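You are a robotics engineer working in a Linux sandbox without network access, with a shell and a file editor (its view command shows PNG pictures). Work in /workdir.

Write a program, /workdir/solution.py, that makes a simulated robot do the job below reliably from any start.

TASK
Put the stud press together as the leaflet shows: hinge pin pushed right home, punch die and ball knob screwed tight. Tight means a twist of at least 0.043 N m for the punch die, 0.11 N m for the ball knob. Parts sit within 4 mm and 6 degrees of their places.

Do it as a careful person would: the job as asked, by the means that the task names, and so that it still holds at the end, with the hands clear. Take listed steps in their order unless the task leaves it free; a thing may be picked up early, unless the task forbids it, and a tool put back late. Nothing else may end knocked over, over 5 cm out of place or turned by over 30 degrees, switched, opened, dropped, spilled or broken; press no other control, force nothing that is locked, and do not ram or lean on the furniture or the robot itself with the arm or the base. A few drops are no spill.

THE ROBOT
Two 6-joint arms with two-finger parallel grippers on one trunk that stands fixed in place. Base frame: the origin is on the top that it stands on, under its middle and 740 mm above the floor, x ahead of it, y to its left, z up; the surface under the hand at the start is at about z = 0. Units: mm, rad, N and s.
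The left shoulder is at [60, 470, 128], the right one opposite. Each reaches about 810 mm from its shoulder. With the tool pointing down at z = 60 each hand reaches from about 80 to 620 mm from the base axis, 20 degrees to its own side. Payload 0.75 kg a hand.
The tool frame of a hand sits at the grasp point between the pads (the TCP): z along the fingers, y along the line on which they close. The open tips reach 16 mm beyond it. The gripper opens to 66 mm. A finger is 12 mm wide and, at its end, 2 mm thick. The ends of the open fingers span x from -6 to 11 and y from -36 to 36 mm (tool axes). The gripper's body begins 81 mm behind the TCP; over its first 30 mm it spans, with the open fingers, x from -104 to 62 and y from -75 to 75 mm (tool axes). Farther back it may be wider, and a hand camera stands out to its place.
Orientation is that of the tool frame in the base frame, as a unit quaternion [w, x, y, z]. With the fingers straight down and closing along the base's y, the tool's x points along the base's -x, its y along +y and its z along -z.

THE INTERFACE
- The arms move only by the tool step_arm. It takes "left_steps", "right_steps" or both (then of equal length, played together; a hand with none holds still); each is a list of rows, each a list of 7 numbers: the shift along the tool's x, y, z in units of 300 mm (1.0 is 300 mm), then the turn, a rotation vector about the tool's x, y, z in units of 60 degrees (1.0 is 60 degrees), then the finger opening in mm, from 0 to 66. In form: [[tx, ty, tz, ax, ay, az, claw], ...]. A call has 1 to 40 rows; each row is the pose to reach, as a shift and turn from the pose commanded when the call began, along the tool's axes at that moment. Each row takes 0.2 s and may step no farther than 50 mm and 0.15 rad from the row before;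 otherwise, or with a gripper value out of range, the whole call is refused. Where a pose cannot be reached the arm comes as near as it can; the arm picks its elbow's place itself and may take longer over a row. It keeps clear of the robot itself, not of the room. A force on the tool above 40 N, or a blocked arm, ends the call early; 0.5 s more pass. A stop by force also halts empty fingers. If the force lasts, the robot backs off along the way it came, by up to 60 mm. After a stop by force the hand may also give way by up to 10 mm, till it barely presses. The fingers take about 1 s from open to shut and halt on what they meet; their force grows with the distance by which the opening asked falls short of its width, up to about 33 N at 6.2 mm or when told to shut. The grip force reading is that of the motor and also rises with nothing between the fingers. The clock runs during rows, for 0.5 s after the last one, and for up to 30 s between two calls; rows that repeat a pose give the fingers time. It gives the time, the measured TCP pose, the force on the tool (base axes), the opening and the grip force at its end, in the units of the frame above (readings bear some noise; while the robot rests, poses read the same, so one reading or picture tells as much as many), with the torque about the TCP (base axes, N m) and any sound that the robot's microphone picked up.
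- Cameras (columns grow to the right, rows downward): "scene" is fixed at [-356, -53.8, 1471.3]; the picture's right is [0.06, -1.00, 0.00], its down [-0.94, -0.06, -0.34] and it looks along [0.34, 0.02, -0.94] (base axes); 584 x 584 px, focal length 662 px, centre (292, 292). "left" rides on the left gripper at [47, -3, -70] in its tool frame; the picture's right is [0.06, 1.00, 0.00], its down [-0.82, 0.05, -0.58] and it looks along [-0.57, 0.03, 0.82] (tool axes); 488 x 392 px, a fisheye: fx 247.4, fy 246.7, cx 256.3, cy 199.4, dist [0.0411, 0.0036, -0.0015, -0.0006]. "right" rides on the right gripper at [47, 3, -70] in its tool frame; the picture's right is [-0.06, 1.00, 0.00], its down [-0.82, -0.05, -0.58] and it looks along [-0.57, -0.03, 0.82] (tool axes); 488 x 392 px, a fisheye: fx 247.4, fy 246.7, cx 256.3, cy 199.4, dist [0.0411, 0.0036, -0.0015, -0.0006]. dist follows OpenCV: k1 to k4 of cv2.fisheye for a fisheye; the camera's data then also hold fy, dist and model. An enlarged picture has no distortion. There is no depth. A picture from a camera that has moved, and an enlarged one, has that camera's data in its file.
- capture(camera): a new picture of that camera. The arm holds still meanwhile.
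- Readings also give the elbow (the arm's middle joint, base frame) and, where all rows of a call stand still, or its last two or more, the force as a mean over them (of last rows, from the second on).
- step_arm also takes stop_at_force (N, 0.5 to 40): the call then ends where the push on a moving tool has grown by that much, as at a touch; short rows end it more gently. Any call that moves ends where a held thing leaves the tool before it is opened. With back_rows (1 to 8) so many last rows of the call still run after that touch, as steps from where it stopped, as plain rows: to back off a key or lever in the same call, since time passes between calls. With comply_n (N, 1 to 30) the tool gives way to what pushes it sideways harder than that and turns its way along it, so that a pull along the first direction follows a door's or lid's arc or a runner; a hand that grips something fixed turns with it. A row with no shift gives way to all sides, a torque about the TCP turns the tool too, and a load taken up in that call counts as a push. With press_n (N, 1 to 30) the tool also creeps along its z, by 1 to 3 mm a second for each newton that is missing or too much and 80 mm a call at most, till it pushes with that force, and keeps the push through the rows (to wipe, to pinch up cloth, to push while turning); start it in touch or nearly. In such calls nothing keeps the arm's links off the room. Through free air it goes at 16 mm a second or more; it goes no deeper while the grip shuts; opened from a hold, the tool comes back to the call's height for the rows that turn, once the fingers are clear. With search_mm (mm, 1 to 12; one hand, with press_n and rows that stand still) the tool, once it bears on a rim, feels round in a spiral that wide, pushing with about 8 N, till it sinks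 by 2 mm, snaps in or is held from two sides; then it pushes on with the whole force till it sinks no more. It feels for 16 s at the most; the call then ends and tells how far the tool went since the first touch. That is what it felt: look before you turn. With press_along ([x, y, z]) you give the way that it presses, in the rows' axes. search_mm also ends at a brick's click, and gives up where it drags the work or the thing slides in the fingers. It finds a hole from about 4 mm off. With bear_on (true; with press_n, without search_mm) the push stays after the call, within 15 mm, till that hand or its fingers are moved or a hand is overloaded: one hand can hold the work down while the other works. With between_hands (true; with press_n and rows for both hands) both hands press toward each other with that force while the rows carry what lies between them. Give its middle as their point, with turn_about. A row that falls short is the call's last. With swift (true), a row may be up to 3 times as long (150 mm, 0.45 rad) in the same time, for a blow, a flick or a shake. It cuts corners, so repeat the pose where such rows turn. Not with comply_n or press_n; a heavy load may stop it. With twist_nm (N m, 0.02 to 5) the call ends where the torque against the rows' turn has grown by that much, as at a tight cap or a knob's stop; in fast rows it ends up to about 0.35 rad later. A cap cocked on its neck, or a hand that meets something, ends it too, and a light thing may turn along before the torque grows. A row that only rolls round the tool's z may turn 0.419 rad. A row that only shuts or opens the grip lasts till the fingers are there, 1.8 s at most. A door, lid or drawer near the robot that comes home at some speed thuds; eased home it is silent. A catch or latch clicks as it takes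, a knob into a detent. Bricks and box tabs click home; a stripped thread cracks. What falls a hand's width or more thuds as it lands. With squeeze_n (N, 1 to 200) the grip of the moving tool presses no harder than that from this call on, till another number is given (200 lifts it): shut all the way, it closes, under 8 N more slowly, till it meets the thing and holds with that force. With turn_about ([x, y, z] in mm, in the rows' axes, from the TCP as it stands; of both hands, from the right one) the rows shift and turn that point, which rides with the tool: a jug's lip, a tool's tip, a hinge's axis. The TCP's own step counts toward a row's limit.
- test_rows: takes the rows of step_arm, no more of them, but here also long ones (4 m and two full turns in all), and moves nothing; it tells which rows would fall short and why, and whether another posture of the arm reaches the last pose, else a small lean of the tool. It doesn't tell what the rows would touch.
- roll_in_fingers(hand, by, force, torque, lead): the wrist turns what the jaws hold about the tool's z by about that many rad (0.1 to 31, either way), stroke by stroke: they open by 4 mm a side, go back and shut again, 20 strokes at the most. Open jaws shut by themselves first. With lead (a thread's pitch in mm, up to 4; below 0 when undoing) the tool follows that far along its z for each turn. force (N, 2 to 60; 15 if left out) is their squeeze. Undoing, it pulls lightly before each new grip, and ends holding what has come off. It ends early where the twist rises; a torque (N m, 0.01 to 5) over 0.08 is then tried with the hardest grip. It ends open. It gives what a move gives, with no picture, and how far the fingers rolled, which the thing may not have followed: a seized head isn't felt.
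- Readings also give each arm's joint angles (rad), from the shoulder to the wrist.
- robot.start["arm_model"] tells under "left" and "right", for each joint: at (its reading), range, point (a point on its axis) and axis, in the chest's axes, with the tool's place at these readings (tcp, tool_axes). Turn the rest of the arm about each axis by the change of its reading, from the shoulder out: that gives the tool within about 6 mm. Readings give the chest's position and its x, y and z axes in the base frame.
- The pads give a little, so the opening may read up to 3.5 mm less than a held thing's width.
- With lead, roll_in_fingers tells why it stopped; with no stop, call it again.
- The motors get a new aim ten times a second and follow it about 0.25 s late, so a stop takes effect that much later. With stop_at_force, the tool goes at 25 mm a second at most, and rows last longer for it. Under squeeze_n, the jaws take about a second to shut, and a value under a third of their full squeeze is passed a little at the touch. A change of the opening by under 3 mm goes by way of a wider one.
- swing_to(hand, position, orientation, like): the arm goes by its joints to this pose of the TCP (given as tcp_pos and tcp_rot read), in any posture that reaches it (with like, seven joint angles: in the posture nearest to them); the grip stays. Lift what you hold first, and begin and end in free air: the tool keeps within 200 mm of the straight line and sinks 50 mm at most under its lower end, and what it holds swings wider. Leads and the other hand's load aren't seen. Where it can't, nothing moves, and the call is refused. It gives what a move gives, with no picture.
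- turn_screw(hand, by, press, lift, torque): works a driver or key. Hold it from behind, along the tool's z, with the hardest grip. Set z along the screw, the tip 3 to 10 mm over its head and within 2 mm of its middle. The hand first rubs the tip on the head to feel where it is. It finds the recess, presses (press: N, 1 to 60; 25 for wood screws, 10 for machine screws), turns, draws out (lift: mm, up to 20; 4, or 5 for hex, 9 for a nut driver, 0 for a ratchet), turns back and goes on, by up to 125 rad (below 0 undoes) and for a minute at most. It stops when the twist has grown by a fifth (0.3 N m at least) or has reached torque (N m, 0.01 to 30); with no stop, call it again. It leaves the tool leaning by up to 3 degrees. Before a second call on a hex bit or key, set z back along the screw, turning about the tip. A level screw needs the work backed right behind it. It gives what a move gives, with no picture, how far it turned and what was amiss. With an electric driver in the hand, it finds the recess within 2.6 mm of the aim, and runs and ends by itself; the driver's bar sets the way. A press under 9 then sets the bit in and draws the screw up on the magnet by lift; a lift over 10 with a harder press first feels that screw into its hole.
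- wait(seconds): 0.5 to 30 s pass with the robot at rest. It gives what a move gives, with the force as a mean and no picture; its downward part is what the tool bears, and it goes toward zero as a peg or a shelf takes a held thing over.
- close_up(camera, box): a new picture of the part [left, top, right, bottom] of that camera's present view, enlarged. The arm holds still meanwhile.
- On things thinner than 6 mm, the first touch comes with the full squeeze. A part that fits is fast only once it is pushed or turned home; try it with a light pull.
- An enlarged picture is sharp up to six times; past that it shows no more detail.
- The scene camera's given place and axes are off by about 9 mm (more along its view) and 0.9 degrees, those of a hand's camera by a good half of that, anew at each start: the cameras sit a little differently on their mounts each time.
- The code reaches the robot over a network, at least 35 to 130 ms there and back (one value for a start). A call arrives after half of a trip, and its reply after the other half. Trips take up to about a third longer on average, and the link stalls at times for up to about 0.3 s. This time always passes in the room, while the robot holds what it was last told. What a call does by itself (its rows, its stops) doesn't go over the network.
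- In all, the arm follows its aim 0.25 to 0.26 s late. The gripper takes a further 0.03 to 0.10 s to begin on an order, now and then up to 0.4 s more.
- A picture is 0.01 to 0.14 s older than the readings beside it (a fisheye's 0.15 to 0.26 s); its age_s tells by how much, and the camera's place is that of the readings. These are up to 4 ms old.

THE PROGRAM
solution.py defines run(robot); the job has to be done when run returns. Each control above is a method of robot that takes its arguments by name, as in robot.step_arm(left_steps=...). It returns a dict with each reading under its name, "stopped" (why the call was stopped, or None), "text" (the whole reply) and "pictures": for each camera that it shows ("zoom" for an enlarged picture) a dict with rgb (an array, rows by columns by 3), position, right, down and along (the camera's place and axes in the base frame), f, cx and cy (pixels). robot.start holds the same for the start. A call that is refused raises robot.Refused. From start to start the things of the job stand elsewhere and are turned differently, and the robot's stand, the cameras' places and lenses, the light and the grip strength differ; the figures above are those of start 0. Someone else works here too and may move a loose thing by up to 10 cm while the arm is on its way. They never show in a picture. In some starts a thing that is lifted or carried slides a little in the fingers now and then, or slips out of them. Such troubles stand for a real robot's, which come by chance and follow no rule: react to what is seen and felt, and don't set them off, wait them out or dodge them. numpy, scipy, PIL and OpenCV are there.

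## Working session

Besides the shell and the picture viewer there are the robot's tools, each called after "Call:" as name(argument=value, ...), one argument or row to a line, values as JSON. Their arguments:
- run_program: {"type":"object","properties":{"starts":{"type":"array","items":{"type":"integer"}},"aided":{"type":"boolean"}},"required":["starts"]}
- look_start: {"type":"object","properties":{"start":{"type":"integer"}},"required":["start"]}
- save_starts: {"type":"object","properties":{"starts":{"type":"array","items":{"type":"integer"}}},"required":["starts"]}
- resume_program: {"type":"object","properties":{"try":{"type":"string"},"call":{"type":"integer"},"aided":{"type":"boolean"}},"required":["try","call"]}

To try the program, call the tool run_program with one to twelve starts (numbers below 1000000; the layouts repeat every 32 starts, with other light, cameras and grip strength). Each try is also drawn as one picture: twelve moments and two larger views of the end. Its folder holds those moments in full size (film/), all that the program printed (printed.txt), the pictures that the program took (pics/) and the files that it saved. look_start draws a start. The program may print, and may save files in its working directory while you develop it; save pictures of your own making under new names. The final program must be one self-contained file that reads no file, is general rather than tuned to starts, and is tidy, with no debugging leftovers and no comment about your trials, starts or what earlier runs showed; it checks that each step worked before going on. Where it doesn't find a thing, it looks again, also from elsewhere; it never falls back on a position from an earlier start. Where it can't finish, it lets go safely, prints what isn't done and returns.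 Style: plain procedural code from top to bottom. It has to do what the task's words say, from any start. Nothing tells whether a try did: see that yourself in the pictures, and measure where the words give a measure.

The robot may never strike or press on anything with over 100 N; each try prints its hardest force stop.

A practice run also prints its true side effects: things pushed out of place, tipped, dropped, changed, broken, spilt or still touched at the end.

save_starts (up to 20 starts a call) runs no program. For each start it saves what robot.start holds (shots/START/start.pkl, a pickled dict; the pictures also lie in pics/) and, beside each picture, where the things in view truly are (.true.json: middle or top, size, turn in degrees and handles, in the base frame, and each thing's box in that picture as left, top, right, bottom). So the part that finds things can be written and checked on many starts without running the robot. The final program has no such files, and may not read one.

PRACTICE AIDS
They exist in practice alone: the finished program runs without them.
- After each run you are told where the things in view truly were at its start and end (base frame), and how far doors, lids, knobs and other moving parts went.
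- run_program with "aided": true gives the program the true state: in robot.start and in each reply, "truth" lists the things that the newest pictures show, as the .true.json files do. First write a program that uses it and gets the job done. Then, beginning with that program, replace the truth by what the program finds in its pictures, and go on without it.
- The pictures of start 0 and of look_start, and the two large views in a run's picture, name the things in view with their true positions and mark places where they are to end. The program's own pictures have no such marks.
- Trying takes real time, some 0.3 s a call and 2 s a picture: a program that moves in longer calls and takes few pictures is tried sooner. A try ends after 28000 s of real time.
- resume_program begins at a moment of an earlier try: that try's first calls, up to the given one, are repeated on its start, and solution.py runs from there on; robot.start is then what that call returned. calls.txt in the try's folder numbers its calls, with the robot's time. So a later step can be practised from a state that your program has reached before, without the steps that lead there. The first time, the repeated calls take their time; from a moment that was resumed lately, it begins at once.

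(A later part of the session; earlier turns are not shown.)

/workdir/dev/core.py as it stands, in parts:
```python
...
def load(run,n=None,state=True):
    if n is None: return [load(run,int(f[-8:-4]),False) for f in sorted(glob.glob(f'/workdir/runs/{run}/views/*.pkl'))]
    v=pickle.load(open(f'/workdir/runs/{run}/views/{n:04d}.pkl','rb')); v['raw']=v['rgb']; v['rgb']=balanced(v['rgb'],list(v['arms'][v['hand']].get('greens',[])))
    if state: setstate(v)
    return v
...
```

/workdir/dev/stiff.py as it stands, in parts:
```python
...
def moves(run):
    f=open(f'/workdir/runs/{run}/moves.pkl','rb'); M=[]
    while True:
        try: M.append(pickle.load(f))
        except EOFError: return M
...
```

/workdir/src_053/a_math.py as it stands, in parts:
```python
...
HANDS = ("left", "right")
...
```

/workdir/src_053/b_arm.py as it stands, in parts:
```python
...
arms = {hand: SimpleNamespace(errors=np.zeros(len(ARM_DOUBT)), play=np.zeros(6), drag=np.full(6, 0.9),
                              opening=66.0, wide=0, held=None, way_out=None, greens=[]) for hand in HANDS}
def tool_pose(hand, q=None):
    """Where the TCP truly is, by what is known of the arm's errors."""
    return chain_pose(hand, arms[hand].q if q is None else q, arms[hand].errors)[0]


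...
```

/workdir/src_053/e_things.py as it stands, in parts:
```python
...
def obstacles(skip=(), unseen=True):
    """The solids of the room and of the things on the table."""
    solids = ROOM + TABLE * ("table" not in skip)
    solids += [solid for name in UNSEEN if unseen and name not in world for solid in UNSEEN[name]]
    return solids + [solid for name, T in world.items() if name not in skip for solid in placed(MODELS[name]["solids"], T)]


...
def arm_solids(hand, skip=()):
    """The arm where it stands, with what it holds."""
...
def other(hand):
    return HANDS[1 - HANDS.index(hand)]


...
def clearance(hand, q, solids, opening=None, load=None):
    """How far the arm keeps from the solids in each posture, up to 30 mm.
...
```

```bash
cd /workdir; cat > /tmp/mv2.py <<'E'
import pickle,sys,numpy as np
np.set_printoptions(precision=2,suppress=True,linewidth=200)
run,a,b=sys.argv[1],int(sys.argv[2]),int(sys.argv[3]); h=sys.argv[4] if len(sys.argv)>4 else 'left'
f=open(f'/workdir/runs/{run}/moves.pkl','rb')
while 1:
    try: n,k,kw,r=pickle.load(f)
    except EOFError: break
    if a<=n<=b and k not in('capture','close_up'): print(n,len(kw.get(h+'_steps',[])),r[h+'_tcp_pos'],'q',np.delete(r[h+'_joint angles'],2),'F',r[h+'_contact_force'],'T',r[h+'_torque'],r[h+'_finger_gap'],r.get('stopped') or '')
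E
python3 /tmp/mv2.py 053_start16 175 265; python3 - <<'E'
from PIL import Image
im=Image.open('/workdir/runs/053_start16/film.png'); print(im.size)
E
ls runs/053_start16/film
```

```text
175 2 [193.8, -1.1, 273.9] q [ 1.13  0.46  0.81  0.42  1.8  -1.17] F [3.2, -3.8, -1.7] T [-0.03, -0.08, 0.0] 26.0 
176 2 [193.6, -1.0, 274.0] q [ 1.13  0.46  0.81  0.42  1.8  -1.18] F [2.4, -3.3, -1.7] T [0.01, 0.01, 0.09] 26.0 
177 2 [193.2, -0.7, 273.8] q [ 1.13  0.46  0.81  0.41  1.8  -1.17] F [0.5, -0.8, -3.6] T [0.01, 0.05, -0.12] 26.0 
178 2 [194.1, -2.9, 273.2] q [ 1.13  0.46  0.82  0.41  1.78 -1.17] F [7.3, -14.3, 5.7] T [0.01, 0.04, -0.14] 26.0 
179 2 [193.1, -0.5, 273.7] q [ 1.13  0.46  0.82  0.41  1.8  -1.17] F [0.2, 1.5, -5.4] T [-0.08, -0.03, -0.01] 26.0 
180 4 [193.1, -1.3, 266.9] q [ 1.13  0.45  0.86  0.41  1.76 -1.18] F [6.7, -14.2, 3.8] T [0.14, 0.09, 0.04] 26.0 
181 3 [192.9, -0.9, 264.0] q [ 1.13  0.44  0.88  0.41  1.75 -1.19] F [7.1, -14.2, 4.9] T [0.07, 0.14, 0.04] 26.0 
182 7 [192.5, -0.8, 259.9] q [ 1.13  0.42  0.93  0.41  1.7  -1.22] F [4.8, -11.7, 7.3] T [0.08, 0.09, 0.09] 26.0 
183 7 [190.1, 1.2, 253.6] q [ 1.14  0.39  1.    0.41  1.66 -1.23] F [3.7, -9.9, 7.9] T [0.3, 0.17, 0.14] 26.0 
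186 3 [191.0, 3.3, 252.9] q [ 1.13  0.4   0.99  0.41  1.68 -1.22] F [-2.5, 7.4, 5.9] T [-0.49, 0.07, -0.07] 26.0 
187 2 [192.5, 3.5, 249.6] q [ 1.13  0.41  0.99  0.41  1.68 -1.22] F [0.8, 4.4, 12.1] T [-1.04, 0.2, 0.05] 26.0 
188 2 [193.3, 1.7, 248.0] q [ 1.13  0.41  0.99  0.41  1.67 -1.23] F [2.1, 5.9, 15.1] T [-1.16, 0.16, -0.01] 26.0 
189 2 [193.2, 2.3, 245.1] q [ 1.13  0.41  0.99  0.41  1.68 -1.22] F [-1.8, 13.7, 10.1] T [-1.41, 0.13, 0.0] 26.0 
190 2 [194.1, -0.2, 244.7] q [ 1.13  0.41  0.99  0.41  1.67 -1.22] F [-1.3, 14.7, 8.4] T [-1.18, 0.17, 0.0] 26.0 
191 4 [192.0, -0.2, 243.1] q [ 1.14  0.4   1.02  0.4   1.64 -1.22] F [4.9, -4.1, 17.1] T [-0.5, 0.39, 0.12] 26.0 
192 4 [192.2, 0.8, 244.1] q [ 1.14  0.4   1.02  0.39  1.64 -1.21] F [-1.6, 12.0, -0.4] T [-0.67, 0.28, -0.05] 26.0 
195 2 [189.6, -0.0, 244.3] q [ 1.14  0.4   1.02  0.41  1.64 -1.21] F [6.2, -6.0, 12.6] T [-0.43, 0.22, -0.04] 26.0 
196 2 [190.0, 0.6, 243.9] q [ 1.14  0.4   1.02  0.41  1.64 -1.21] F [2.3, -5.5, 9.2] T [-0.08, 0.13, 0.07] 26.0 
197 2 [189.3, 1.3, 244.0] q [ 1.14  0.4   1.02  0.41  1.65 -1.21] F [1.3, -4.6, 8.2] T [0.29, 0.01, 0.08] 26.0 
198 2 [190.0, 1.7, 245.0] q [ 1.14  0.4   1.01  0.4   1.66 -1.21] F [-4.9, 8.9, -2.6] T [-0.02, 0.08, 0.21] 26.0 
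199 2 [190.2, 1.2, 245.5] q [ 1.14  0.4   1.01  0.4   1.66 -1.21] F [-4.8, 9.3, -4.2] T [-0.12, -0.11, -0.07] 26.0 
200 5 [191.7, -2.4, 243.6] q [ 1.13  0.4   1.03  0.41  1.62 -1.23] F [1.8, -5.6, 14.6] T [-0.14, -0.02, 0.05] 26.0 
201 4 [191.8, -2.3, 245.0] q [ 1.13  0.4   1.02  0.41  1.63 -1.23] F [-5.2, 8.7, -3.6] T [0.23, -0.03, 0.04] 26.0 
204 2 [190.4, -2.2, 245.3] q [ 1.13  0.4   1.02  0.42  1.63 -1.23] F [3.6, -13.0, 10.5] T [0.23, -0.14, -0.04] 26.0 
205 2 [189.6, 0.5, 245.3] q [ 1.13  0.39  1.03  0.42  1.64 -1.22] F [1.4, -12.1, 8.7] T [0.38, -0.11, -0.06] 26.0 
206 2 [190.0, 1.3, 245.2] q [ 1.13  0.39  1.03  0.42  1.64 -1.23] F [-0.2, -9.8, 8.6] T [0.39, -0.1, 0.11] 26.0 
207 2 [190.6, 2.0, 245.3] q [ 1.13  0.39  1.03  0.42  1.64 -1.23] F [0.7, -9.8, 7.7] T [0.31, -0.12, 0.12] 26.0 
208 2 [191.5, 3.1, 244.9] q [ 1.13  0.39  1.03  0.41  1.65 -1.23] F [-2.9, -2.0, 4.0] T [0.23, -0.2, -0.11] 26.0 
211 2 [194.1, 3.2, 245.2] q [ 1.13  0.39  1.03  0.4   1.64 -1.23] F [-3.4, 3.8, -1.6] T [-0.01, -0.15, -0.11] 26.0 
212 2 [194.3, 2.4, 245.3] q [ 1.13  0.39  1.02  0.41  1.65 -1.23] F [-3.6, 9.2, 3.7] T [-0.56, 0.0, -0.02] 26.0 
213 2 [194.9, 1.8, 245.4] q [ 1.13  0.39  1.02  0.41  1.64 -1.23] F [-4.0, 10.2, 4.1] T [-0.46, 0.01, 0.02] 26.0 
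214 2 [194.2, 2.5, 245.1] q [ 1.13  0.39  1.02  0.41  1.65 -1.23] F [-1.5, 7.1, 7.3] T [-0.58, 0.08, 0.07] 26.0 
215 2 [194.1, 2.6, 245.0] q [ 1.13  0.4   1.02  0.41  1.65 -1.23] F [0.6, 5.1, 7.3] T [-0.87, 0.2, 0.05] 26.0 
216 2 [194.1, 2.6, 244.9] q [ 1.13  0.4   1.02  0.41  1.65 -1.23] F [1.0, 10.9, 6.6] T [-0.96, 0.27, -0.16] 26.0 
217 2 [194.7, 2.1, 244.3] q [ 1.13  0.4   1.02  0.41  1.65 -1.22] F [1.1, 12.9, 6.0] T [-1.15, 0.38, -0.13] 26.0 
218 2 [189.9, -0.3, 244.5] q [ 1.14  0.39  1.03  0.41  1.63 -1.2 ] F [7.4, -6.0, 9.2] T [-0.48, 0.25, -0.07] 26.0 
219 2 [188.7, -0.2, 244.5] q [ 1.14  0.39  1.03  0.41  1.63 -1.2 ] F [6.0, -10.2, 10.6] T [0.15, 0.26, 0.16] 26.0 
220 2 [186.4, 0.7, 245.1] q [ 1.14  0.39  1.03  0.41  1.64 -1.22] F [3.2, -8.5, 8.7] T [0.49, 0.19, 0.11] 26.0 
221 5 [187.5, -0.2, 243.5] q [ 1.14  0.39  1.03  0.41  1.63 -1.24] F [0.0, 1.9, 13.9] T [-0.27, 0.19, 0.1] 26.0 
222 5 [185.1, 1.2, 245.3] q [ 1.15  0.39  1.02  0.41  1.65 -1.24] F [-2.3, 6.6, -2.8] T [0.0, 0.28, 0.05] 26.0 
225 2 [189.4, -0.7, 245.8] q [ 1.14  0.42  0.98  0.42  1.68 -1.26] F [-4.0, 12.4, 1.0] T [-0.65, 0.0, 0.12] 26.0 
226 2 [190.1, -0.2, 245.8] q [ 1.13  0.42  0.98  0.42  1.69 -1.25] F [-3.6, 8.3, 3.7] T [-0.52, -0.01, -0.24] 26.0 
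227 2 [191.8, 0.4, 245.8] q [ 1.13  0.42  0.97  0.41  1.69 -1.24] F [-5.7, 11.1, 0.8] T [-0.6, -0.17, -0.15] 26.0 
230 2 [191.9, 0.7, 246.1] q [ 1.13  0.43  0.97  0.41  1.7  -1.24] F [-5.9, 11.9, 0.1] T [-0.51, -0.12, -0.11] 26.0 
231 2 [192.0, 0.4, 246.2] q [ 1.13  0.43  0.97  0.41  1.7  -1.24] F [-4.0, 6.3, 1.9] T [-0.12, -0.14, 0.0] 26.0 
232 2 [191.7, -0.7, 246.1] q [ 1.13  0.43  0.97  0.41  1.69 -1.24] F [0.2, -4.4, 8.8] T [0.06, -0.19, 0.03] 26.0 
233 2 [191.6, 0.6, 246.4] q [ 1.13  0.43  0.96  0.41  1.7  -1.24] F [-6.1, 5.5, 1.5] T [0.33, -0.12, 0.03] 26.0 
234 2 [192.0, 0.5, 246.2] q [ 1.13  0.43  0.96  0.41  1.7  -1.25] F [-3.5, 1.2, 5.2] T [0.2, -0.18, -0.04] 26.0 
235 2 [192.9, 0.6, 246.1] q [ 1.13  0.43  0.96  0.41  1.7  -1.24] F [-3.3, -0.2, 6.5] T [-0.25, -0.2, -0.21] 26.0 
236 5 [192.4, 0.3, 243.9] q [ 1.13  0.41  1.    0.41  1.66 -1.25] F [2.3, -15.9, 13.4] T [0.87, -0.18, 0.09] 26.0 
237 4 [192.3, 2.2, 245.0] q [ 1.13  0.41  1.    0.41  1.68 -1.24] F [-2.9, 4.7, 0.0] T [-0.01, -0.14, -0.11] 26.0 
240 2 [192.7, 1.9, 245.5] q [ 1.13  0.41  0.99  0.4   1.67 -1.24] F [-1.8, 7.1, -0.4] T [-0.48, -0.04, -0.13] 26.0 
241 2 [193.1, 1.0, 245.9] q [ 1.13  0.41  0.99  0.41  1.67 -1.24] F [-1.2, 1.2, 1.3] T [0.14, 0.0, 0.1] 26.0 
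242 2 [191.8, 0.3, 245.9] q [ 1.13  0.41  1.    0.41  1.67 -1.24] F [2.1, -8.8, 5.6] T [0.16, -0.02, 0.09] 26.0 
243 2 [191.1, 1.8, 245.9] q [ 1.14  0.41  1.    0.41  1.67 -1.24] F [3.3, -7.5, 8.6] T [0.07, 0.1, -0.01] 26.0 
244 2 [191.4, 1.6, 245.8] q [ 1.14  0.41  0.99  0.41  1.67 -1.25] F [-3.8, 10.6, 2.9] T [-0.31, 0.11, 0.14] 26.0 
245 2 [192.2, 1.4, 245.6] q [ 1.13  0.41  0.99  0.4   1.68 -1.24] F [-3.8, 12.2, 2.6] T [-0.72, -0.05, -0.08] 26.0 
246 2 [192.2, 1.3, 245.6] q [ 1.13  0.41  0.99  0.41  1.68 -1.24] F [-1.7, 8.6, 3.7] T [-0.49, 0.02, -0.11] 26.0 
247 2 [192.2, 0.8, 245.8] q [ 1.13  0.41  0.99  0.41  1.67 -1.24] F [-2.1, 8.5, 3.2] T [-0.56, -0.02, -0.2] 26.0 
248 5 [192.7, -2.1, 244.1] q [ 1.13  0.41  1.01  0.41  1.64 -1.25] F [3.2, -5.7, 16.2] T [-0.2, 0.02, 0.0] 26.0 
249 4 [192.3, -2.0, 245.5] q [ 1.13  0.41  1.    0.41  1.65 -1.23] F [-2.9, 5.3, -3.2] T [-0.14, -0.14, -0.05] 26.0 
252 2 [192.5, -1.7, 245.9] q [ 1.13  0.41  1.    0.41  1.65 -1.23] F [-0.4, -3.9, 3.2] T [0.11, -0.22, -0.07] 26.0 
253 2 [191.6, 2.8, 246.6] q [ 1.13  0.41  1.    0.41  1.67 -1.22] F [-5.1, 5.5, -2.2] T [0.12, -0.12, -0.05] 26.0 
254 2 [192.4, 1.4, 246.8] q [ 1.13  0.41  1.    0.41  1.67 -1.23] F [1.3, -6.7, 4.3] T [0.29, -0.05, 0.11] 26.0 
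255 2 [192.2, 0.6, 246.7] q [ 1.13  0.41  1.    0.41  1.66 -1.23] F [4.2, -4.3, 7.0] T [-0.22, 0.03, 0.01] 26.0 
256 2 [192.2, 0.9, 246.8] q [ 1.13  0.41  1.    0.41  1.66 -1.23] F [4.2, -4.8, 6.0] T [-0.52, -0.02, -0.11] 26.0 
259 2 [192.3, 1.1, 246.6] q [ 1.13  0.41  1.    0.41  1.67 -1.22] F [1.9, -1.7, 6.1] T [-0.36, 0.1, -0.11] 26.0 
260 2 [191.1, 0.9, 246.7] q [ 1.13  0.4   1.    0.41  1.66 -1.22] F [5.0, -7.4, 8.5] T [-0.07, 0.01, -0.03] 26.0 
261 2 [190.4, 1.4, 246.8] q [ 1.13  0.4   1.    0.41  1.67 -1.23] F [-0.2, -1.0, 4.6] T [0.06, 0.06, 0.17] 26.0 
262 2 [191.1, 1.6, 246.3] q [ 1.13  0.4   1.    0.41  1.66 -1.23] F [2.9, -3.3, 7.5] T [0.05, 0.14, 0.07] 26.0 
263 5 [190.4, -0.1, 244.6] q [ 1.13  0.39  1.03  0.41  1.63 -1.24] F [3.7, -13.1, 15.0] T [0.54, 0.02, 0.15] 26.0 
264 4 [189.7, 1.3, 245.2] q [ 1.14  0.39  1.03  0.41  1.64 -1.23] F [0.3, 2.4, 0.6] T [-0.29, 0.08, -0.03] 26.0 
(1280, 1000)
00_0s.png
01_40s.png
02_72s.png
03_112s.png
04_189s.png
05_302s.png
06_379s.png
07_525s.png
08_718s.png
09_942s.png
10_1055s.png
11_1130s.png
```

```bash
cd /workdir; cat > /tmp/cl.py <<'E'
exec(open('/workdir/dev/core.py').read())
run=sys.argv[1]
for n in map(int,sys.argv[2:]):
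    v=load(run,n)
    print(n,[round(float(clearance(h,arms[h].q,arm_solids(other(h),['ram']))[0]),1) for h in HANDS],[round(float(clearance(h,arms[h].q,obstacles(['ram','spring']))[0]),1) for h in HANDS],tool_pose('left')[:3,2],tool_pose('right')[:3,3],arms['right'].force,arms['right'].torque,arms['right'].q-arms['right'].goal)
E
python3 /tmp/cl.py 053_start16 167 174 185 194 203 258 376; python3 /tmp/cl.py 053_start20 182 230 358
```

```text
167 [30.0, 30.0] [30.0, 30.0] [-0.53 -0.45 -0.72] [182.15 -41.51 235.68] [0.3 0.2 1.9] [-0.13  0.03 -0.05] [-0.    0.    0.01  0.01 -0.01 -0.  ]
174 [-13.8, -10.8] [30.0, 30.0] [-0.35 -0.24 -0.91] [181.87 -41.88 233.76] [1.  0.1 2.2] [-0.08  0.01 -0.04] [-0.    0.    0.01  0.01 -0.01 -0.01]
185 [-20.3, -19.8] [30.0, 30.0] [-0.34 -0.26 -0.9 ] [177.58 -41.83 224.42] [-0.4  3.2 -4.3] [-0.62  0.   -0.03] [ 0.01  0.02  0.02  0.01  0.   -0.01]
194 [-24.2, -22.4] [30.0, 30.0] [-0.32 -0.25 -0.91] [177.53 -45.45 215.5 ] [-1.5 -4.7 -8.2] [ 0.19 -0.08 -0.01] [ 0.01  0.02  0.03  0.01  0.   -0.01]
203 [-23.1, -21.3] [30.0, 30.0] [-0.34 -0.27 -0.9 ] [179.17 -44.08 216.51] [-0.7 -1.3 -6. ] [-0.42  0.15  0.  ] [ 0.    0.02  0.03  0.01 -0.   -0.01]
258 [-23.0, -21.3] [30.0, 30.0] [-0.34 -0.25 -0.9 ] [180.65 -43.4  217.81] [ 0.8 -0.7 -7.4] [0.23 0.08 0.02] [ 0.    0.02  0.03  0.01 -0.   -0.01]
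376 [-21.7, -20.7] [30.0, 30.0] [-0.34 -0.26 -0.9 ] [177.33 -43.28 216.87] [ 0.4  3.1 -9.3] [-0.74  0.31  0.07] [ 0.01  0.02  0.03  0.   -0.   -0.  ]
182 [30.0, 30.0] [30.0, 30.0] [ 0.32 -0.38 -0.87] [ 210.59 -106.8   238.68] [0.3 1.1 3.3] [-0.07 -0.02 -0.06] [-0.  0.  0.  0.  0. -0.]
230 [30.0, 30.0] [30.0, 30.0] [ 0.33 -0.4  -0.85] [ 208.78 -106.85  234.9 ] [-0.2 -0.5  0.3] [-0.03 -0.01 -0.03] [ 0.    0.01  0.01  0.01  0.   -0.01]
358 [30.0, 30.0] [30.0, 30.0] [ 0.35 -0.45 -0.82] [ 209.26 -106.79  234.9 ] [-0.4  0.  -0.6] [-0.02 -0.02  0.01] [-0.    0.01  0.01  0.01  0.   -0.01]
```

View /workdir/runs/053_start16/film/07_525s.png

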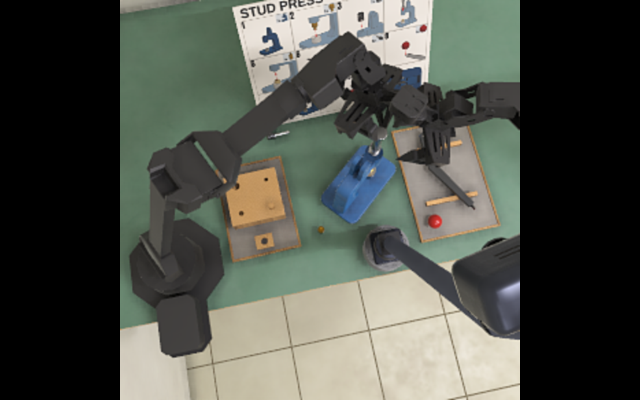

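```bash
cd /workdir/runs/053_start20/fits; python3 /workdir/dev/mont.py /tmp/m.png 4 1 0181_ram.jpg 0182_ram.jpg 0229_ram.jpg 0230_ram.jpg 0264_ram.jpg 0265_ram.jpg 0264_frame.jpg 0265_frame.jpg; cd /workdir; cat src/h_search.py
```

```text
# ---------------------------------------------------------------- finding things

CELL = 2.4
PLAN_X, PLAN_Y = np.arange(-140, 520, CELL), np.arange(-520, 520, CELL)
SWEEP_ABOVE, SWEEP_WIDTH = 19.0, 0.48

# The share of its outline that two close views must show for a thing to count as seen.
SURE = {"cup": 0.55, "spring": 0.42, "ram": 0.55, "punch": 0.42, "lever": 0.62, "pin": 0.52, "knob": 0.6,
        "die tray": 0.55, "lever tray": 0.55}


def sight_worth(sight):
    """How much a view is worth for a spot on the table, by its steepness and nearness."""
    return ramp(unit(sight)[..., 2], 0.5, 0.8) * ramp(norm(sight), 560, 300)


def sweep(hand, views, centre, heights):
    """Looks down on the part of the table round the centre that the views show least, at those heights."""
    spots = np.stack(np.meshgrid(PLAN_X[15:-8:6], PLAN_Y[8:-8:6], heights), -1).reshape(-1, 3)
    solids = ROOM[2:] + [solid for name, T in world.items() for solid in placed(MODELS[name]["solids"], T)]
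    spots = spots[distance_to(solids, spots, 10) > 1]
    need = 0.06 + 0.94 * ramp(norm(spots[:, :2] - centre[:2]), 290, 120)
    for view in views:
        camera = camera_pose(view)
        shown = in_picture(view, project(view, apply(inv(camera), spots)), 15)
        shown &= ray_depth(screens(view), camera[:3, 3], spots) > 1
        need *= 1 - 0.75 * shown * sight_worth(camera[:3, 3] - spots)
    targets = spots[link.dice.choice(len(spots), 400, p=need ** 2 / np.sum(need ** 2))]
    poses, cost = viewpoints(hand, targets, (260, 320), (58, 88), 400, SWEEP_ABOVE)
    poses, cost = poses[np.argsort(cost)[:60]], np.sort(cost)[:60]
    axes, gain = poses @ CAMERA @ turn(EX, SWEEP_ABOVE * DEG), []
    for axis in axes:
        X = apply(inv(axis), spots)
        shown = (np.abs(X[:, :2]).max(1) < SWEEP_WIDTH * X[:, 2]) & (ray_depth(solids, axis[:3, 3], spots) > 1)
        gain.append(np.sum(need ** 2 * shown * sight_worth(axis[:3, 3] - spots)))
    best = go_to_best(hand, poses, cost - 25 * np.array(gain) / max(gain, default=1), opening=66, rest=2)
    views.append(zoom(hand, apply(axes[best], 300 * EZ), 300 * SWEEP_WIDTH))


def unexplained(view, name):
    """A coarse picture of how far the view is free, and a mask without the edges of known things."""
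    rows, columns = view["rgb"].shape[:2]
    uv = np.stack(np.meshgrid(np.arange(0, columns, 4), np.arange(0, rows, 4)), -1)
    camera, solids = camera_pose(view), screens(view, [name])
    eye = camera[:3, 3]
    depth = ray_depth(solids, eye, apply(camera, pixel_rays(view, uv).reshape(-1, 3))).reshape(uv.shape[:2])
    heed = np.ones((rows, columns), np.float32)
    for known, T in world.items():
        if known != name:
            points, along, _ = contour(MODELS[known], apply(inv(T), eye))
            shown = ray_depth(solids, eye, apply(T, points)) > 0.98
            strokes = points[shown, None] + np.array([[-2.5], [2.5]]) * along[shown, None]
            strokes = project(view, apply(inv(camera) @ T, strokes))
            cv2.polylines(heed, np.int32(strokes[np.abs(strokes).max((1, 2)) < 999].round()), False, 0, 4)
    return np.minimum(depth, 3000).astype(np.float32), heed


def plan(views, masks, height, colours):
    """What the views agree on at this height: twelve layers of level edges, and one for each colour."""
    points = np.stack(np.meshgrid(PLAN_X, PLAN_Y, height), -1).reshape(len(PLAN_Y), -1, 3)
    total = np.zeros((12 + len(colours), *points.shape[:2]), np.float32)
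    weights = np.full(points.shape[:2], 0.3, np.float32)
    for view, (depth, heed) in zip(views, masks):
        camera = camera_pose(view)
        uv, sight = project(view, apply(inv(camera), points)), camera[:3, 3] - points
        weight = sight_worth(sight) * in_picture(view, uv) * (sample(depth, uv / 4) > norm(sight) - 8)
        rows, columns = np.nonzero(weight)
        if len(rows):
            rows, columns = slice(rows.min(), rows.max() + 1), slice(columns.min(), columns.max() + 1)
            uv, weight = uv[rows, columns], weight[rows, columns]
            uv = cv2.warpAffine(uv, 2 * np.eye(2, 3), (2 * uv.shape[1], 2 * len(uv)), borderMode=cv2.BORDER_REPLICATE)
            rgb = sample(cv2.blur(view["rgb"], (3, 3)), uv)
            total[:12, rows, columns] += edge_layers(rgb, 2, sample(heed, uv))[:, ::2, ::2] * weight
            for layer, (colour, _) in zip(total[12:], colours):
                layer[rows, columns] += colour(rgb[::2, ::2]) * weight
            weights[rows, columns] += weight
    return np.pad(total / weights, ((0, 0), (100, 100), (100, 100)))


def ground_heights(skip):
    """The height of the known things over each cell of the plan."""
    cells = np.stack(np.meshgrid(PLAN_X, PLAN_Y, 0), -1).reshape(-1, 3)
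    depth = ray_depth(obstacles(skip, False), 1e6 * EZ, cells)
    return np.float32(1e6 * (1 - depth)).reshape(len(PLAN_Y), -1)


def plan_search(name, views, rests, odds, count):
    """The likeliest poses of a thing, each with its score and the odds of its cell.

    Each of its `rests` is a pose and the height of its ground.
    """
    model, masks, plans = MODELS[name], [unexplained(view, name) for view in views], {}
    colours = model.get("colours", [])
    ground, reach = ground_heights([name]), 2 * round(0.6 * model["radius"] / CELL) + 1
    lowest, highest = cv2.erode(ground, np.ones((3, 3))), cv2.dilate(ground, np.ones((reach, reach)))

    def lookup(point, layer):
        height = 4 + 6 * round((point[2] - 4) / 6)
        if height not in plans:
            plans[height] = plan(views, masks, height, colours)
        row, column = 100 + round(point[1] / CELL), 100 + round(point[0] / CELL)
        return plans[height][layer, row:row + len(PLAN_Y), column:column + len(PLAN_X)]

    best, which = np.zeros(ground.shape), np.zeros(ground.shape, int)
    poses = [(moved(T, z=height), height) for T, height in rests]
    for index, (T, height) in enumerate(poses):
        points, along, out = contour(model, apply(inv(T), 1e5 * EZ))
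        zone = np.searchsorted([top for _, top in colours], points[:, 2])
        points, along, out = apply(T, points), along @ T[:3, :3].T, out @ T[:3, :3].T
        keep = np.flatnonzero((np.abs(along[:, 2]) < 0.9) & (points[:, 2] < 110 + height))
        keep = keep[np.argsort(azimuth(points[keep] - points[keep].mean(0)))][::len(keep) // 60 + 1]
        sectors = [np.mean([lookup(points[i], layer_of(out[i])) for i in part], 0) for part in np.array_split(keep, 6)]
        score = np.mean(np.sqrt(np.maximum(sectors, 0)), 0) ** 2
        for k in set(zone[keep]) if colours else ():
            score *= 0.1 + 0.9 * np.mean([lookup(points[i] - 3 * out[i], 12 + k) for i in keep[zone[keep] == k][::3]], 0)
        score *= (lowest < height + 3) & (highest > height - 3)
        which[score > best] = index
        best = np.maximum(best, score)
    peaks = np.argwhere(best >= cv2.dilate(best, np.ones((7, 7))))
    peaks = peaks[np.argsort(-(best * odds)[tuple(peaks.T)])[:count]]
    return [(best[j, i], odds[j, i], moved(poses[which[j, i]][0], PLAN_X[i], PLAN_Y[j])) for j, i in peaks]


def outline_match(view, camera, solids, model, T, shifts, mm):
    """For T moved by each shift: the sum of the edges within so many mm of its outline, and their count."""
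    eye, back = camera[:3, 3], inv(camera)
    scale = min(1.0, round(2 / (mm * pixels_per_mm(view, camera, apply(T, model["middle"]))), 1) or 0.1)
    if scale not in view.setdefault("layers", {}):
        small = cv2.resize(view["rgb"], None, fx=scale, fy=scale, interpolation=cv2.INTER_AREA)
        view["layers"][scale] = edge_layers(small, 2)
    layers = view["layers"][scale]
    points, along, _ = contour(model, apply(inv(T), eye))
    every = len(points) // 120 + 1
    points, along = apply(T, points[::every]), along[::every] @ T[:3, :3].T
    uv = project(view, apply(back, points))
    keep = in_picture(view, uv) & (ray_depth(solids, eye, points) > 0.98)
    layer = (layer_of(project(view, apply(back, points + along)) - uv)[keep] + 6) % 12
    uv = project(view, apply(back, (points[keep] + shifts[:, None]).reshape(-1, 3))).reshape(len(shifts), -1, 2)
    at = np.clip((uv + 0.5) * scale, 0, np.array(layers.shape[:0:-1]) - 1).astype(int)
    return np.sum(layers[layer, at[..., 1], at[..., 0]], 1), keep.sum()


def home_in(name, views, guesses, shifts, doubt, cameras=None, slack=1.0):
    """Fits a thing in the views, from the best of all guesses and shifts. Returns its pose and the share found."""
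    model, cameras = MODELS[name], cameras or [camera_pose(view) for view in views]
    solids, scores = [screens(view, [name]) for view in views], []
    for T in guesses:
        sums, counts = zip(*(outline_match(*seen, model, T, shifts, 1.6) for seen in zip(views, cameras, solids)))
        scores.append(np.sum(sums, 0) / (sum(counts) + 20) * (1 - 0.01 * norm(shifts)))
    order = np.argsort(-np.max(scores, 1))
    starts = [(k, scores[k].argmax()) for k in order[:3]]
    for _ in range(3 * (name in PARTS)):
        apart = norm(shifts[:, None] - shifts[[i for _, i in starts]]).min(1) > 2.4
        starts += [(order[0], np.argmax(np.where(apart, scores[order[0]], -1)))] * int(apart.any())
    fits = [fit_edges(views, cameras, solids, model, moved(guesses[k], *shifts[i]), doubt, (2.5, 1.8, 1.2, 0.8, 0.6),
                      slack, guesses[0]) for k, i in starts]
    T, _, share = max(fits, key=lambda fit: fit[2])
    return T, share


def resting(name, tilt, height, step=360):
    """Poses of a thing tilted about its y with its middle over the origin, turned in steps of so many degrees."""
    T = turn(EY, tilt * DEG) @ shift(*-MODELS[name]["middle"])
    return list(shift(0, 0, height) @ turn(EZ, np.arange(0, 360, step) * DEG) @ T)


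# How each thing rests where it was laid out, on ground of which heights.
RESTS = {"die tray": (list(turn(EZ, np.arange(0, 360, 4) * DEG)), [0]),
         "lever tray": (list(turn(EZ, np.arange(0, 360, 4) * DEG)), [0]),
         "cup": ([shift(0, 0, -15)], [46]), "spring": ([np.eye(4)], [46]), "ram": ([np.eye(4)], [0, 6]),
         "punch": (resting("punch", 180, 15.5), [0, 6]), "lever": (resting("lever", 0, 5, 3), [18]),
         "pin": (resting("pin", 87, 7, 12), [0, 6, 10]), "knob": ([shift(0, 0, 15)], [0, 6])}

# How a part may come to lie when it has fallen, and on what.
FALLEN = {"cup": resting("cup", 90, 11, 15) + resting("cup", 180, 14.4) + [np.eye(4)],
          "spring": resting("spring", 90, 11.1, 15)[:12],
          "ram": resting("ram", 86.4, 11, 6) + resting("ram", 180, 47.9), "punch": resting("punch", 90, 7.6, 15),
          "lever": resting("lever", 180, 5, 3), "pin": [], "knob": []}
GROUNDS = [0, 6, 11, 16, 46]


def uneven(name, T):
    """Tells whether a thing at T may be tilted by what it lies on."""
    return abs(T[2, 2]) < 0.7 if name != "lever" else name in mislaid or abs(T[2, 3] - 23) > 3 or T[2, 2] < 0.999


def rest_doubt(name, T):
    """How far a thing that was seen roughly may be from where it seemed to be."""
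    return np.diag([4, 4, 3, 0.15, 0.15, 0.12] if uneven(name, T) else [4, 4, 1.2, 0.004, 0.004, 0.12]) ** 2


def near_poses(name, T):
    """T and the same turned a little about the thing's middle."""
    middle, large = pose(p=apply(T, MODELS[name]["middle"])), MODELS[name]["radius"] > 80
    yaws = np.array([0, -1, 1]) * (2 if large else 6) if large or uneven(name, T) else (0,)
    tilts = np.array([0, -1, 1]) * (5 if large else 12) if uneven(name, T) else (0,)
    rolls = (0, -20, 20) if large and uneven(name, T) else (0,)
    long = T[:3, :3] @ heading(19 * DEG) if large else T[:3, 2]
    turns = [turn(EZ, yaw * DEG) @ turn(unit(np.cross(EZ, long)), tilt * DEG) @ turn(long, angle * DEG)
             for yaw in yaws for tilt in tilts for angle in rolls]
    return middle @ np.array(turns) @ inv(middle) @ T


def showing(views, name, T, count, least=0.0):
    """The views that show the most of a thing at T, and more than the `least` share of it."""
    rim, worth = apply(T, MODELS[name]["edges"][::len(MODELS[name]["edges"]) // 40 + 1, :3]), []
    for view in views:
        camera = camera_pose(view)
        shown = in_picture(view, project(view, apply(inv(camera), rim)))
        shown &= ray_depth(screens(view, [name]), camera[:3, 3], rim) > 0.98
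        worth.append((shown.mean() > least) * shown.mean() * np.sqrt(pixels_per_mm(view, camera, rim.mean(0))))
    return [views[i] for i in np.argsort(worth)[::-1][:count] if worth[i] > 0.3 * max(worth)]


def round_about(point, near, far):
    """A plan that is 1 near the point and falls to 0 at the distance `far`."""
    return ramp(norm(np.stack(np.meshgrid(PLAN_X, PLAN_Y), -1) - point[:2]), far, near)


def spot(name, views, anyhow, odds):
    """Where the views show a thing, at its usual rest or `anyhow`: the candidates with their scores, the best first.

    The `odds` of the spots that fit badly are lowered, so that others get their turn.
    """
    usual, heights = RESTS[name]
    rests, found = [(T, height) for T in usual for height in heights], []
    if anyhow and name in FALLEN:
        rests += [(T, height) for T in FALLEN[name] + usual * (name != "cup") for height in GROUNDS]
    for score, odd, T in plan_search(name, views, rests, odds, 1 if "tray" in name else 7):
        best, share, middle = showing(views, name, T, 4), 0, apply(T, MODELS[name]["middle"])
        if score > 0.03 and best:
            T, share = home_in(name, best, near_poses(name, T), grid(4, 1.3), rest_doubt(name, T))
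            found.append((odd * score * share ** 3, score, share, T))
        if share < 0.55 and name in PARTS:
            odds *= 1 - 0.2 * round_about(middle, 10, 20)
    return sorted(found, key=lambda item: -item[0])


def go_and_see(hand, points, distances, elevations, skip=(), earlier=(), apart=45, side=None):
    """Takes the camera to where it sees the points best: so many degrees away from the earlier views, or from a side."""
    middle, arm = np.mean(points, 0), arms[hand]
    if not arm.held and clearance(hand, arm.q, surroundings(hand), 66)[0] > 5:
        arm.opening = 66
    poses, cost = viewpoints(hand, middle, distances, elevations, 500 if side is None else 1500, 14)
    eyes, solids = (poses @ CAMERA)[:, :3, 3], surroundings(hand, ["table", *skip])
    for view in earlier:
        along = np.abs(unit(eyes - middle) @ unit(camera_pose(view)[:3, 3] - middle))
        cost += 30 * ramp(np.arccos(along), apart * DEG, 0)
    if side is not None:
        cost += 25 * np.arccos(unit(eyes - middle) @ unit(side))
    order = np.argsort(cost)[:80]
    hidden = np.array([np.mean(ray_depth(solids, eyes[i], points) < 0.99) for i in order])
    go_to_best(hand, poses[order], cost[order] + 40 * hidden, rest=2)


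def two_views(hand, name, T, margin, elevations):
    """Enlarged pictures, from two sides, of a thing at T."""
    model, views = MODELS[name], []
    rim = apply(T, model["edges"][::len(model["edges"]) // 40 + 1, :3])
    middle, radius = apply(T, model["middle"]), model["radius"] + margin
    bare = distance_to(obstacles([name], False), rim, 10) > 2
    rim = rim[bare] if bare.any() else rim
    near = max(165, 1.9 * radius)
    for _ in range(2):
        go_and_see(hand, rim, (near, near + 45), elevations, [name], views)
        views.append(zoom(hand, middle, radius))
    return views


def set_straight(name, T):
    """The pose T, or the upright one where a round part nearly stands on end."""
    if name not in ("cup", "spring", "ram", "punch") or abs(T[2, 2]) < 0.9:
        return T
    middle = MODELS[name]["middle"]
    return aimed(np.sign(T[2, 2]) * EZ, T[:3, 0], apply(T, middle)) @ shift(*-middle)


def stands_out(name, views, T):
    """Tells whether a round part shows edges on all its sides, and not just those of other things."""
    model, rows = MODELS[name], []
    for view in views:
        camera, solids = camera_pose(view), screens(view, [name])
        doubt, scale = np.diag([1.2] * 3 + [0.03] * 3) ** 2, pixels_per_mm(view, camera, apply(T, model["middle"]))
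        seen, _, _ = fit_edges([view], [camera], [solids], model, T, doubt, (1.8, 1.2, 0.8, 0.6))
        miss, rate, sure, uv = edge_terms(view, camera, model, seen, max(2, round(0.7 * scale)), solids)
        if len(miss):
            side = azimuth(rate[:, :3] @ aimed(seen[:3, 3] - camera[:3, 3], seen[:3, 2] + 1e-6)[:3, :3])
            heed = cv2.erode(unexplained(view, name)[1], np.ones((2 * int(2.5 * scale) + 1,) * 2))
            found = (sure > 0.15) & (np.abs(miss) < max(1.2, 0.35 * scale))
            rows.append(np.column_stack([found, np.round(side / (90 * DEG)) % 4, sample(heed, uv)]))
    found, sides, heed = np.vstack(rows or [np.zeros((0, 3))]).T
    shares = sorted(found[sides == side].mean() for side in range(4) if np.sum(sides == side) > 3)
    return sum(shares[:2]) > 0.36 and found @ heed > 0.34 * (heed.sum() + 10)


def look_closely(name, T, album=()):
    """Looks at a loose thing from two sides and notes its pose. Tells whether it was there, near T.

    The pictures are added to the list `album`.
    """
    T = set_straight(name, T)
    own = name in PARTS and norm((T[:3, 3] - SHOULDER[PARTS[name].hand])[:2]) < 590
    hand = PARTS[name].hand if own else nearer_hand(T[:3, 3])
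    park(other(hand))
    views = two_views(hand, name, T, 18, (35, 88))
    album += tuple(views)
    shifts = grid(8, 1.6, levels=(-4, -2, 0, 2, 4)) if name in PARTS else grid(20, 1.6)
    T, share = home_in(name, views, near_poses(name, T), shifts, rest_doubt(name, T))
    there = share > SURE[name] and (name not in PARTS or name == "lever" or stands_out(name, views, T))
    if there:
        world[name] = with_hole(views, T) if name == "knob" else T
    return there


def still_there(name, views):
    """Tells whether the views leave no doubt that a known thing is where it was."""
    T = world[name]
    best = showing(views, name, T, 3, 0.7)
    return not best or home_in(name, best, [T], grid(4, 1.3), rest_doubt(name, T))[1] > 0.4


def seek(hand, names, centre, anyhow=False):
    """Looks over the table round the centre until it has found the things.

    With `anyhow`, they may have fallen, and what else is loose there may have moved too.
    """
    views, names, odds = [], list(names), {name: 0.4 + 0.6 * round_about(centre, 160, 420) for name in RESTS}
    for count in range(18):
        hand = other(hand) if count in (7, 11, 15) else hand
        park(other(hand))
        sweep(hand, views, centre, [12] + [90] * (count > 2 and "ram" in names and "ram" not in world))
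        if anyhow and count in (2, 6):
            gone = [name for name in RESTS if name in world and name not in mounted + names and not still_there(name, views)]
            names = [name for name in gone if "tray" in name] + names
            for name in gone:
                forget(name)
        for name in [name for name in names if name not in world and count >= 2]:
            for _, score, share, T in spot(name, views, anyhow or count >= 7, odds[name])[:2]:
                middle = apply(T, MODELS[name]["middle"])
                if share > 0.6 and score > (0.1 if name == "pin" else 0.15) and ("tray" in name or not (anyhow or count >= 7)):
                    world[name] = T
                    centre = middle if "tray" in name and not anyhow else centre
                elif name in PARTS and share > (0.3 if count >= 6 else 0.45 if count >= 4 else 0.6):
                    odds[name] *= 1 - 0.7 * round_about(middle, 12, 22)
                    with suppress(Setback):
                        look_closely(name, T, views)
                if name in world:
                    break
            if name not in world and "tray" in name:
                break
        if all(name in world for name in names):
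            return park_both()
    raise Setback("not found: " + ", ".join(name for name in names if name not in world))


def find_hole(view, centre, pads=np.zeros(3)):
    """The direction in which the knob's hole opens, or None where the view does not show it.

    Dark patches near the line `pads`, on which the fingers hold it, are their shadows.
    """
    camera, height = camera_pose(view), np.linspace(-1, 1, 4000)
    ways = heading(2.39996 * np.arange(4000)) * np.sqrt(1 - height ** 2)[:, None] + np.outer(height, EZ)
    eye, points = camera[:3, 3], centre + 15 * ways
    uv = project(view, apply(inv(camera), points))
    shown = (np.sum(unit(eye - points) * ways, 1) > 0.3) & in_picture(view, uv) & (np.abs(ways @ pads) < 0.75)
    shown &= ray_depth(screens(view, ["knob"]), eye, points) > 1
    if shown.sum() < 100:
        return None
    ways, colours = ways[shown], sample(view["rgb"], uv[shown])
    level, apart = colours[:, 0], np.arccos(np.clip(ways @ ways.T, -1, 1)) / DEG
    inside, ring = apart < 13, (apart > 20) & (apart < 27)
    around = np.sort(np.where(ring & (red(colours) > 0.5), level, 1e-3), 1)[:, -36]
    contrast = (1 - inside @ level / inside.sum(1) / around) * (inside.sum(1) > 30)
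    if contrast.max() < 0.4:
        return None
    best = contrast.argmax()
    return unit((apart[best] < 24) * ramp(level / around[best], 0.9, 0.7) @ ways)


def with_hole(views, T):
    """The knob's pose T, turned as the views show its hole. A hole that they do not show is underneath."""
    holes = [find_hole(view, T[:3, 3]) for view in views]
    holes = [hole for hole in holes if hole is not None] or [-T[:3, 2] if T[2, 2] > 0.3 else -EZ]
    return aimed(-np.sum(holes, 0), (0.3, 0.5, 0.7), T[:3, 3])
```

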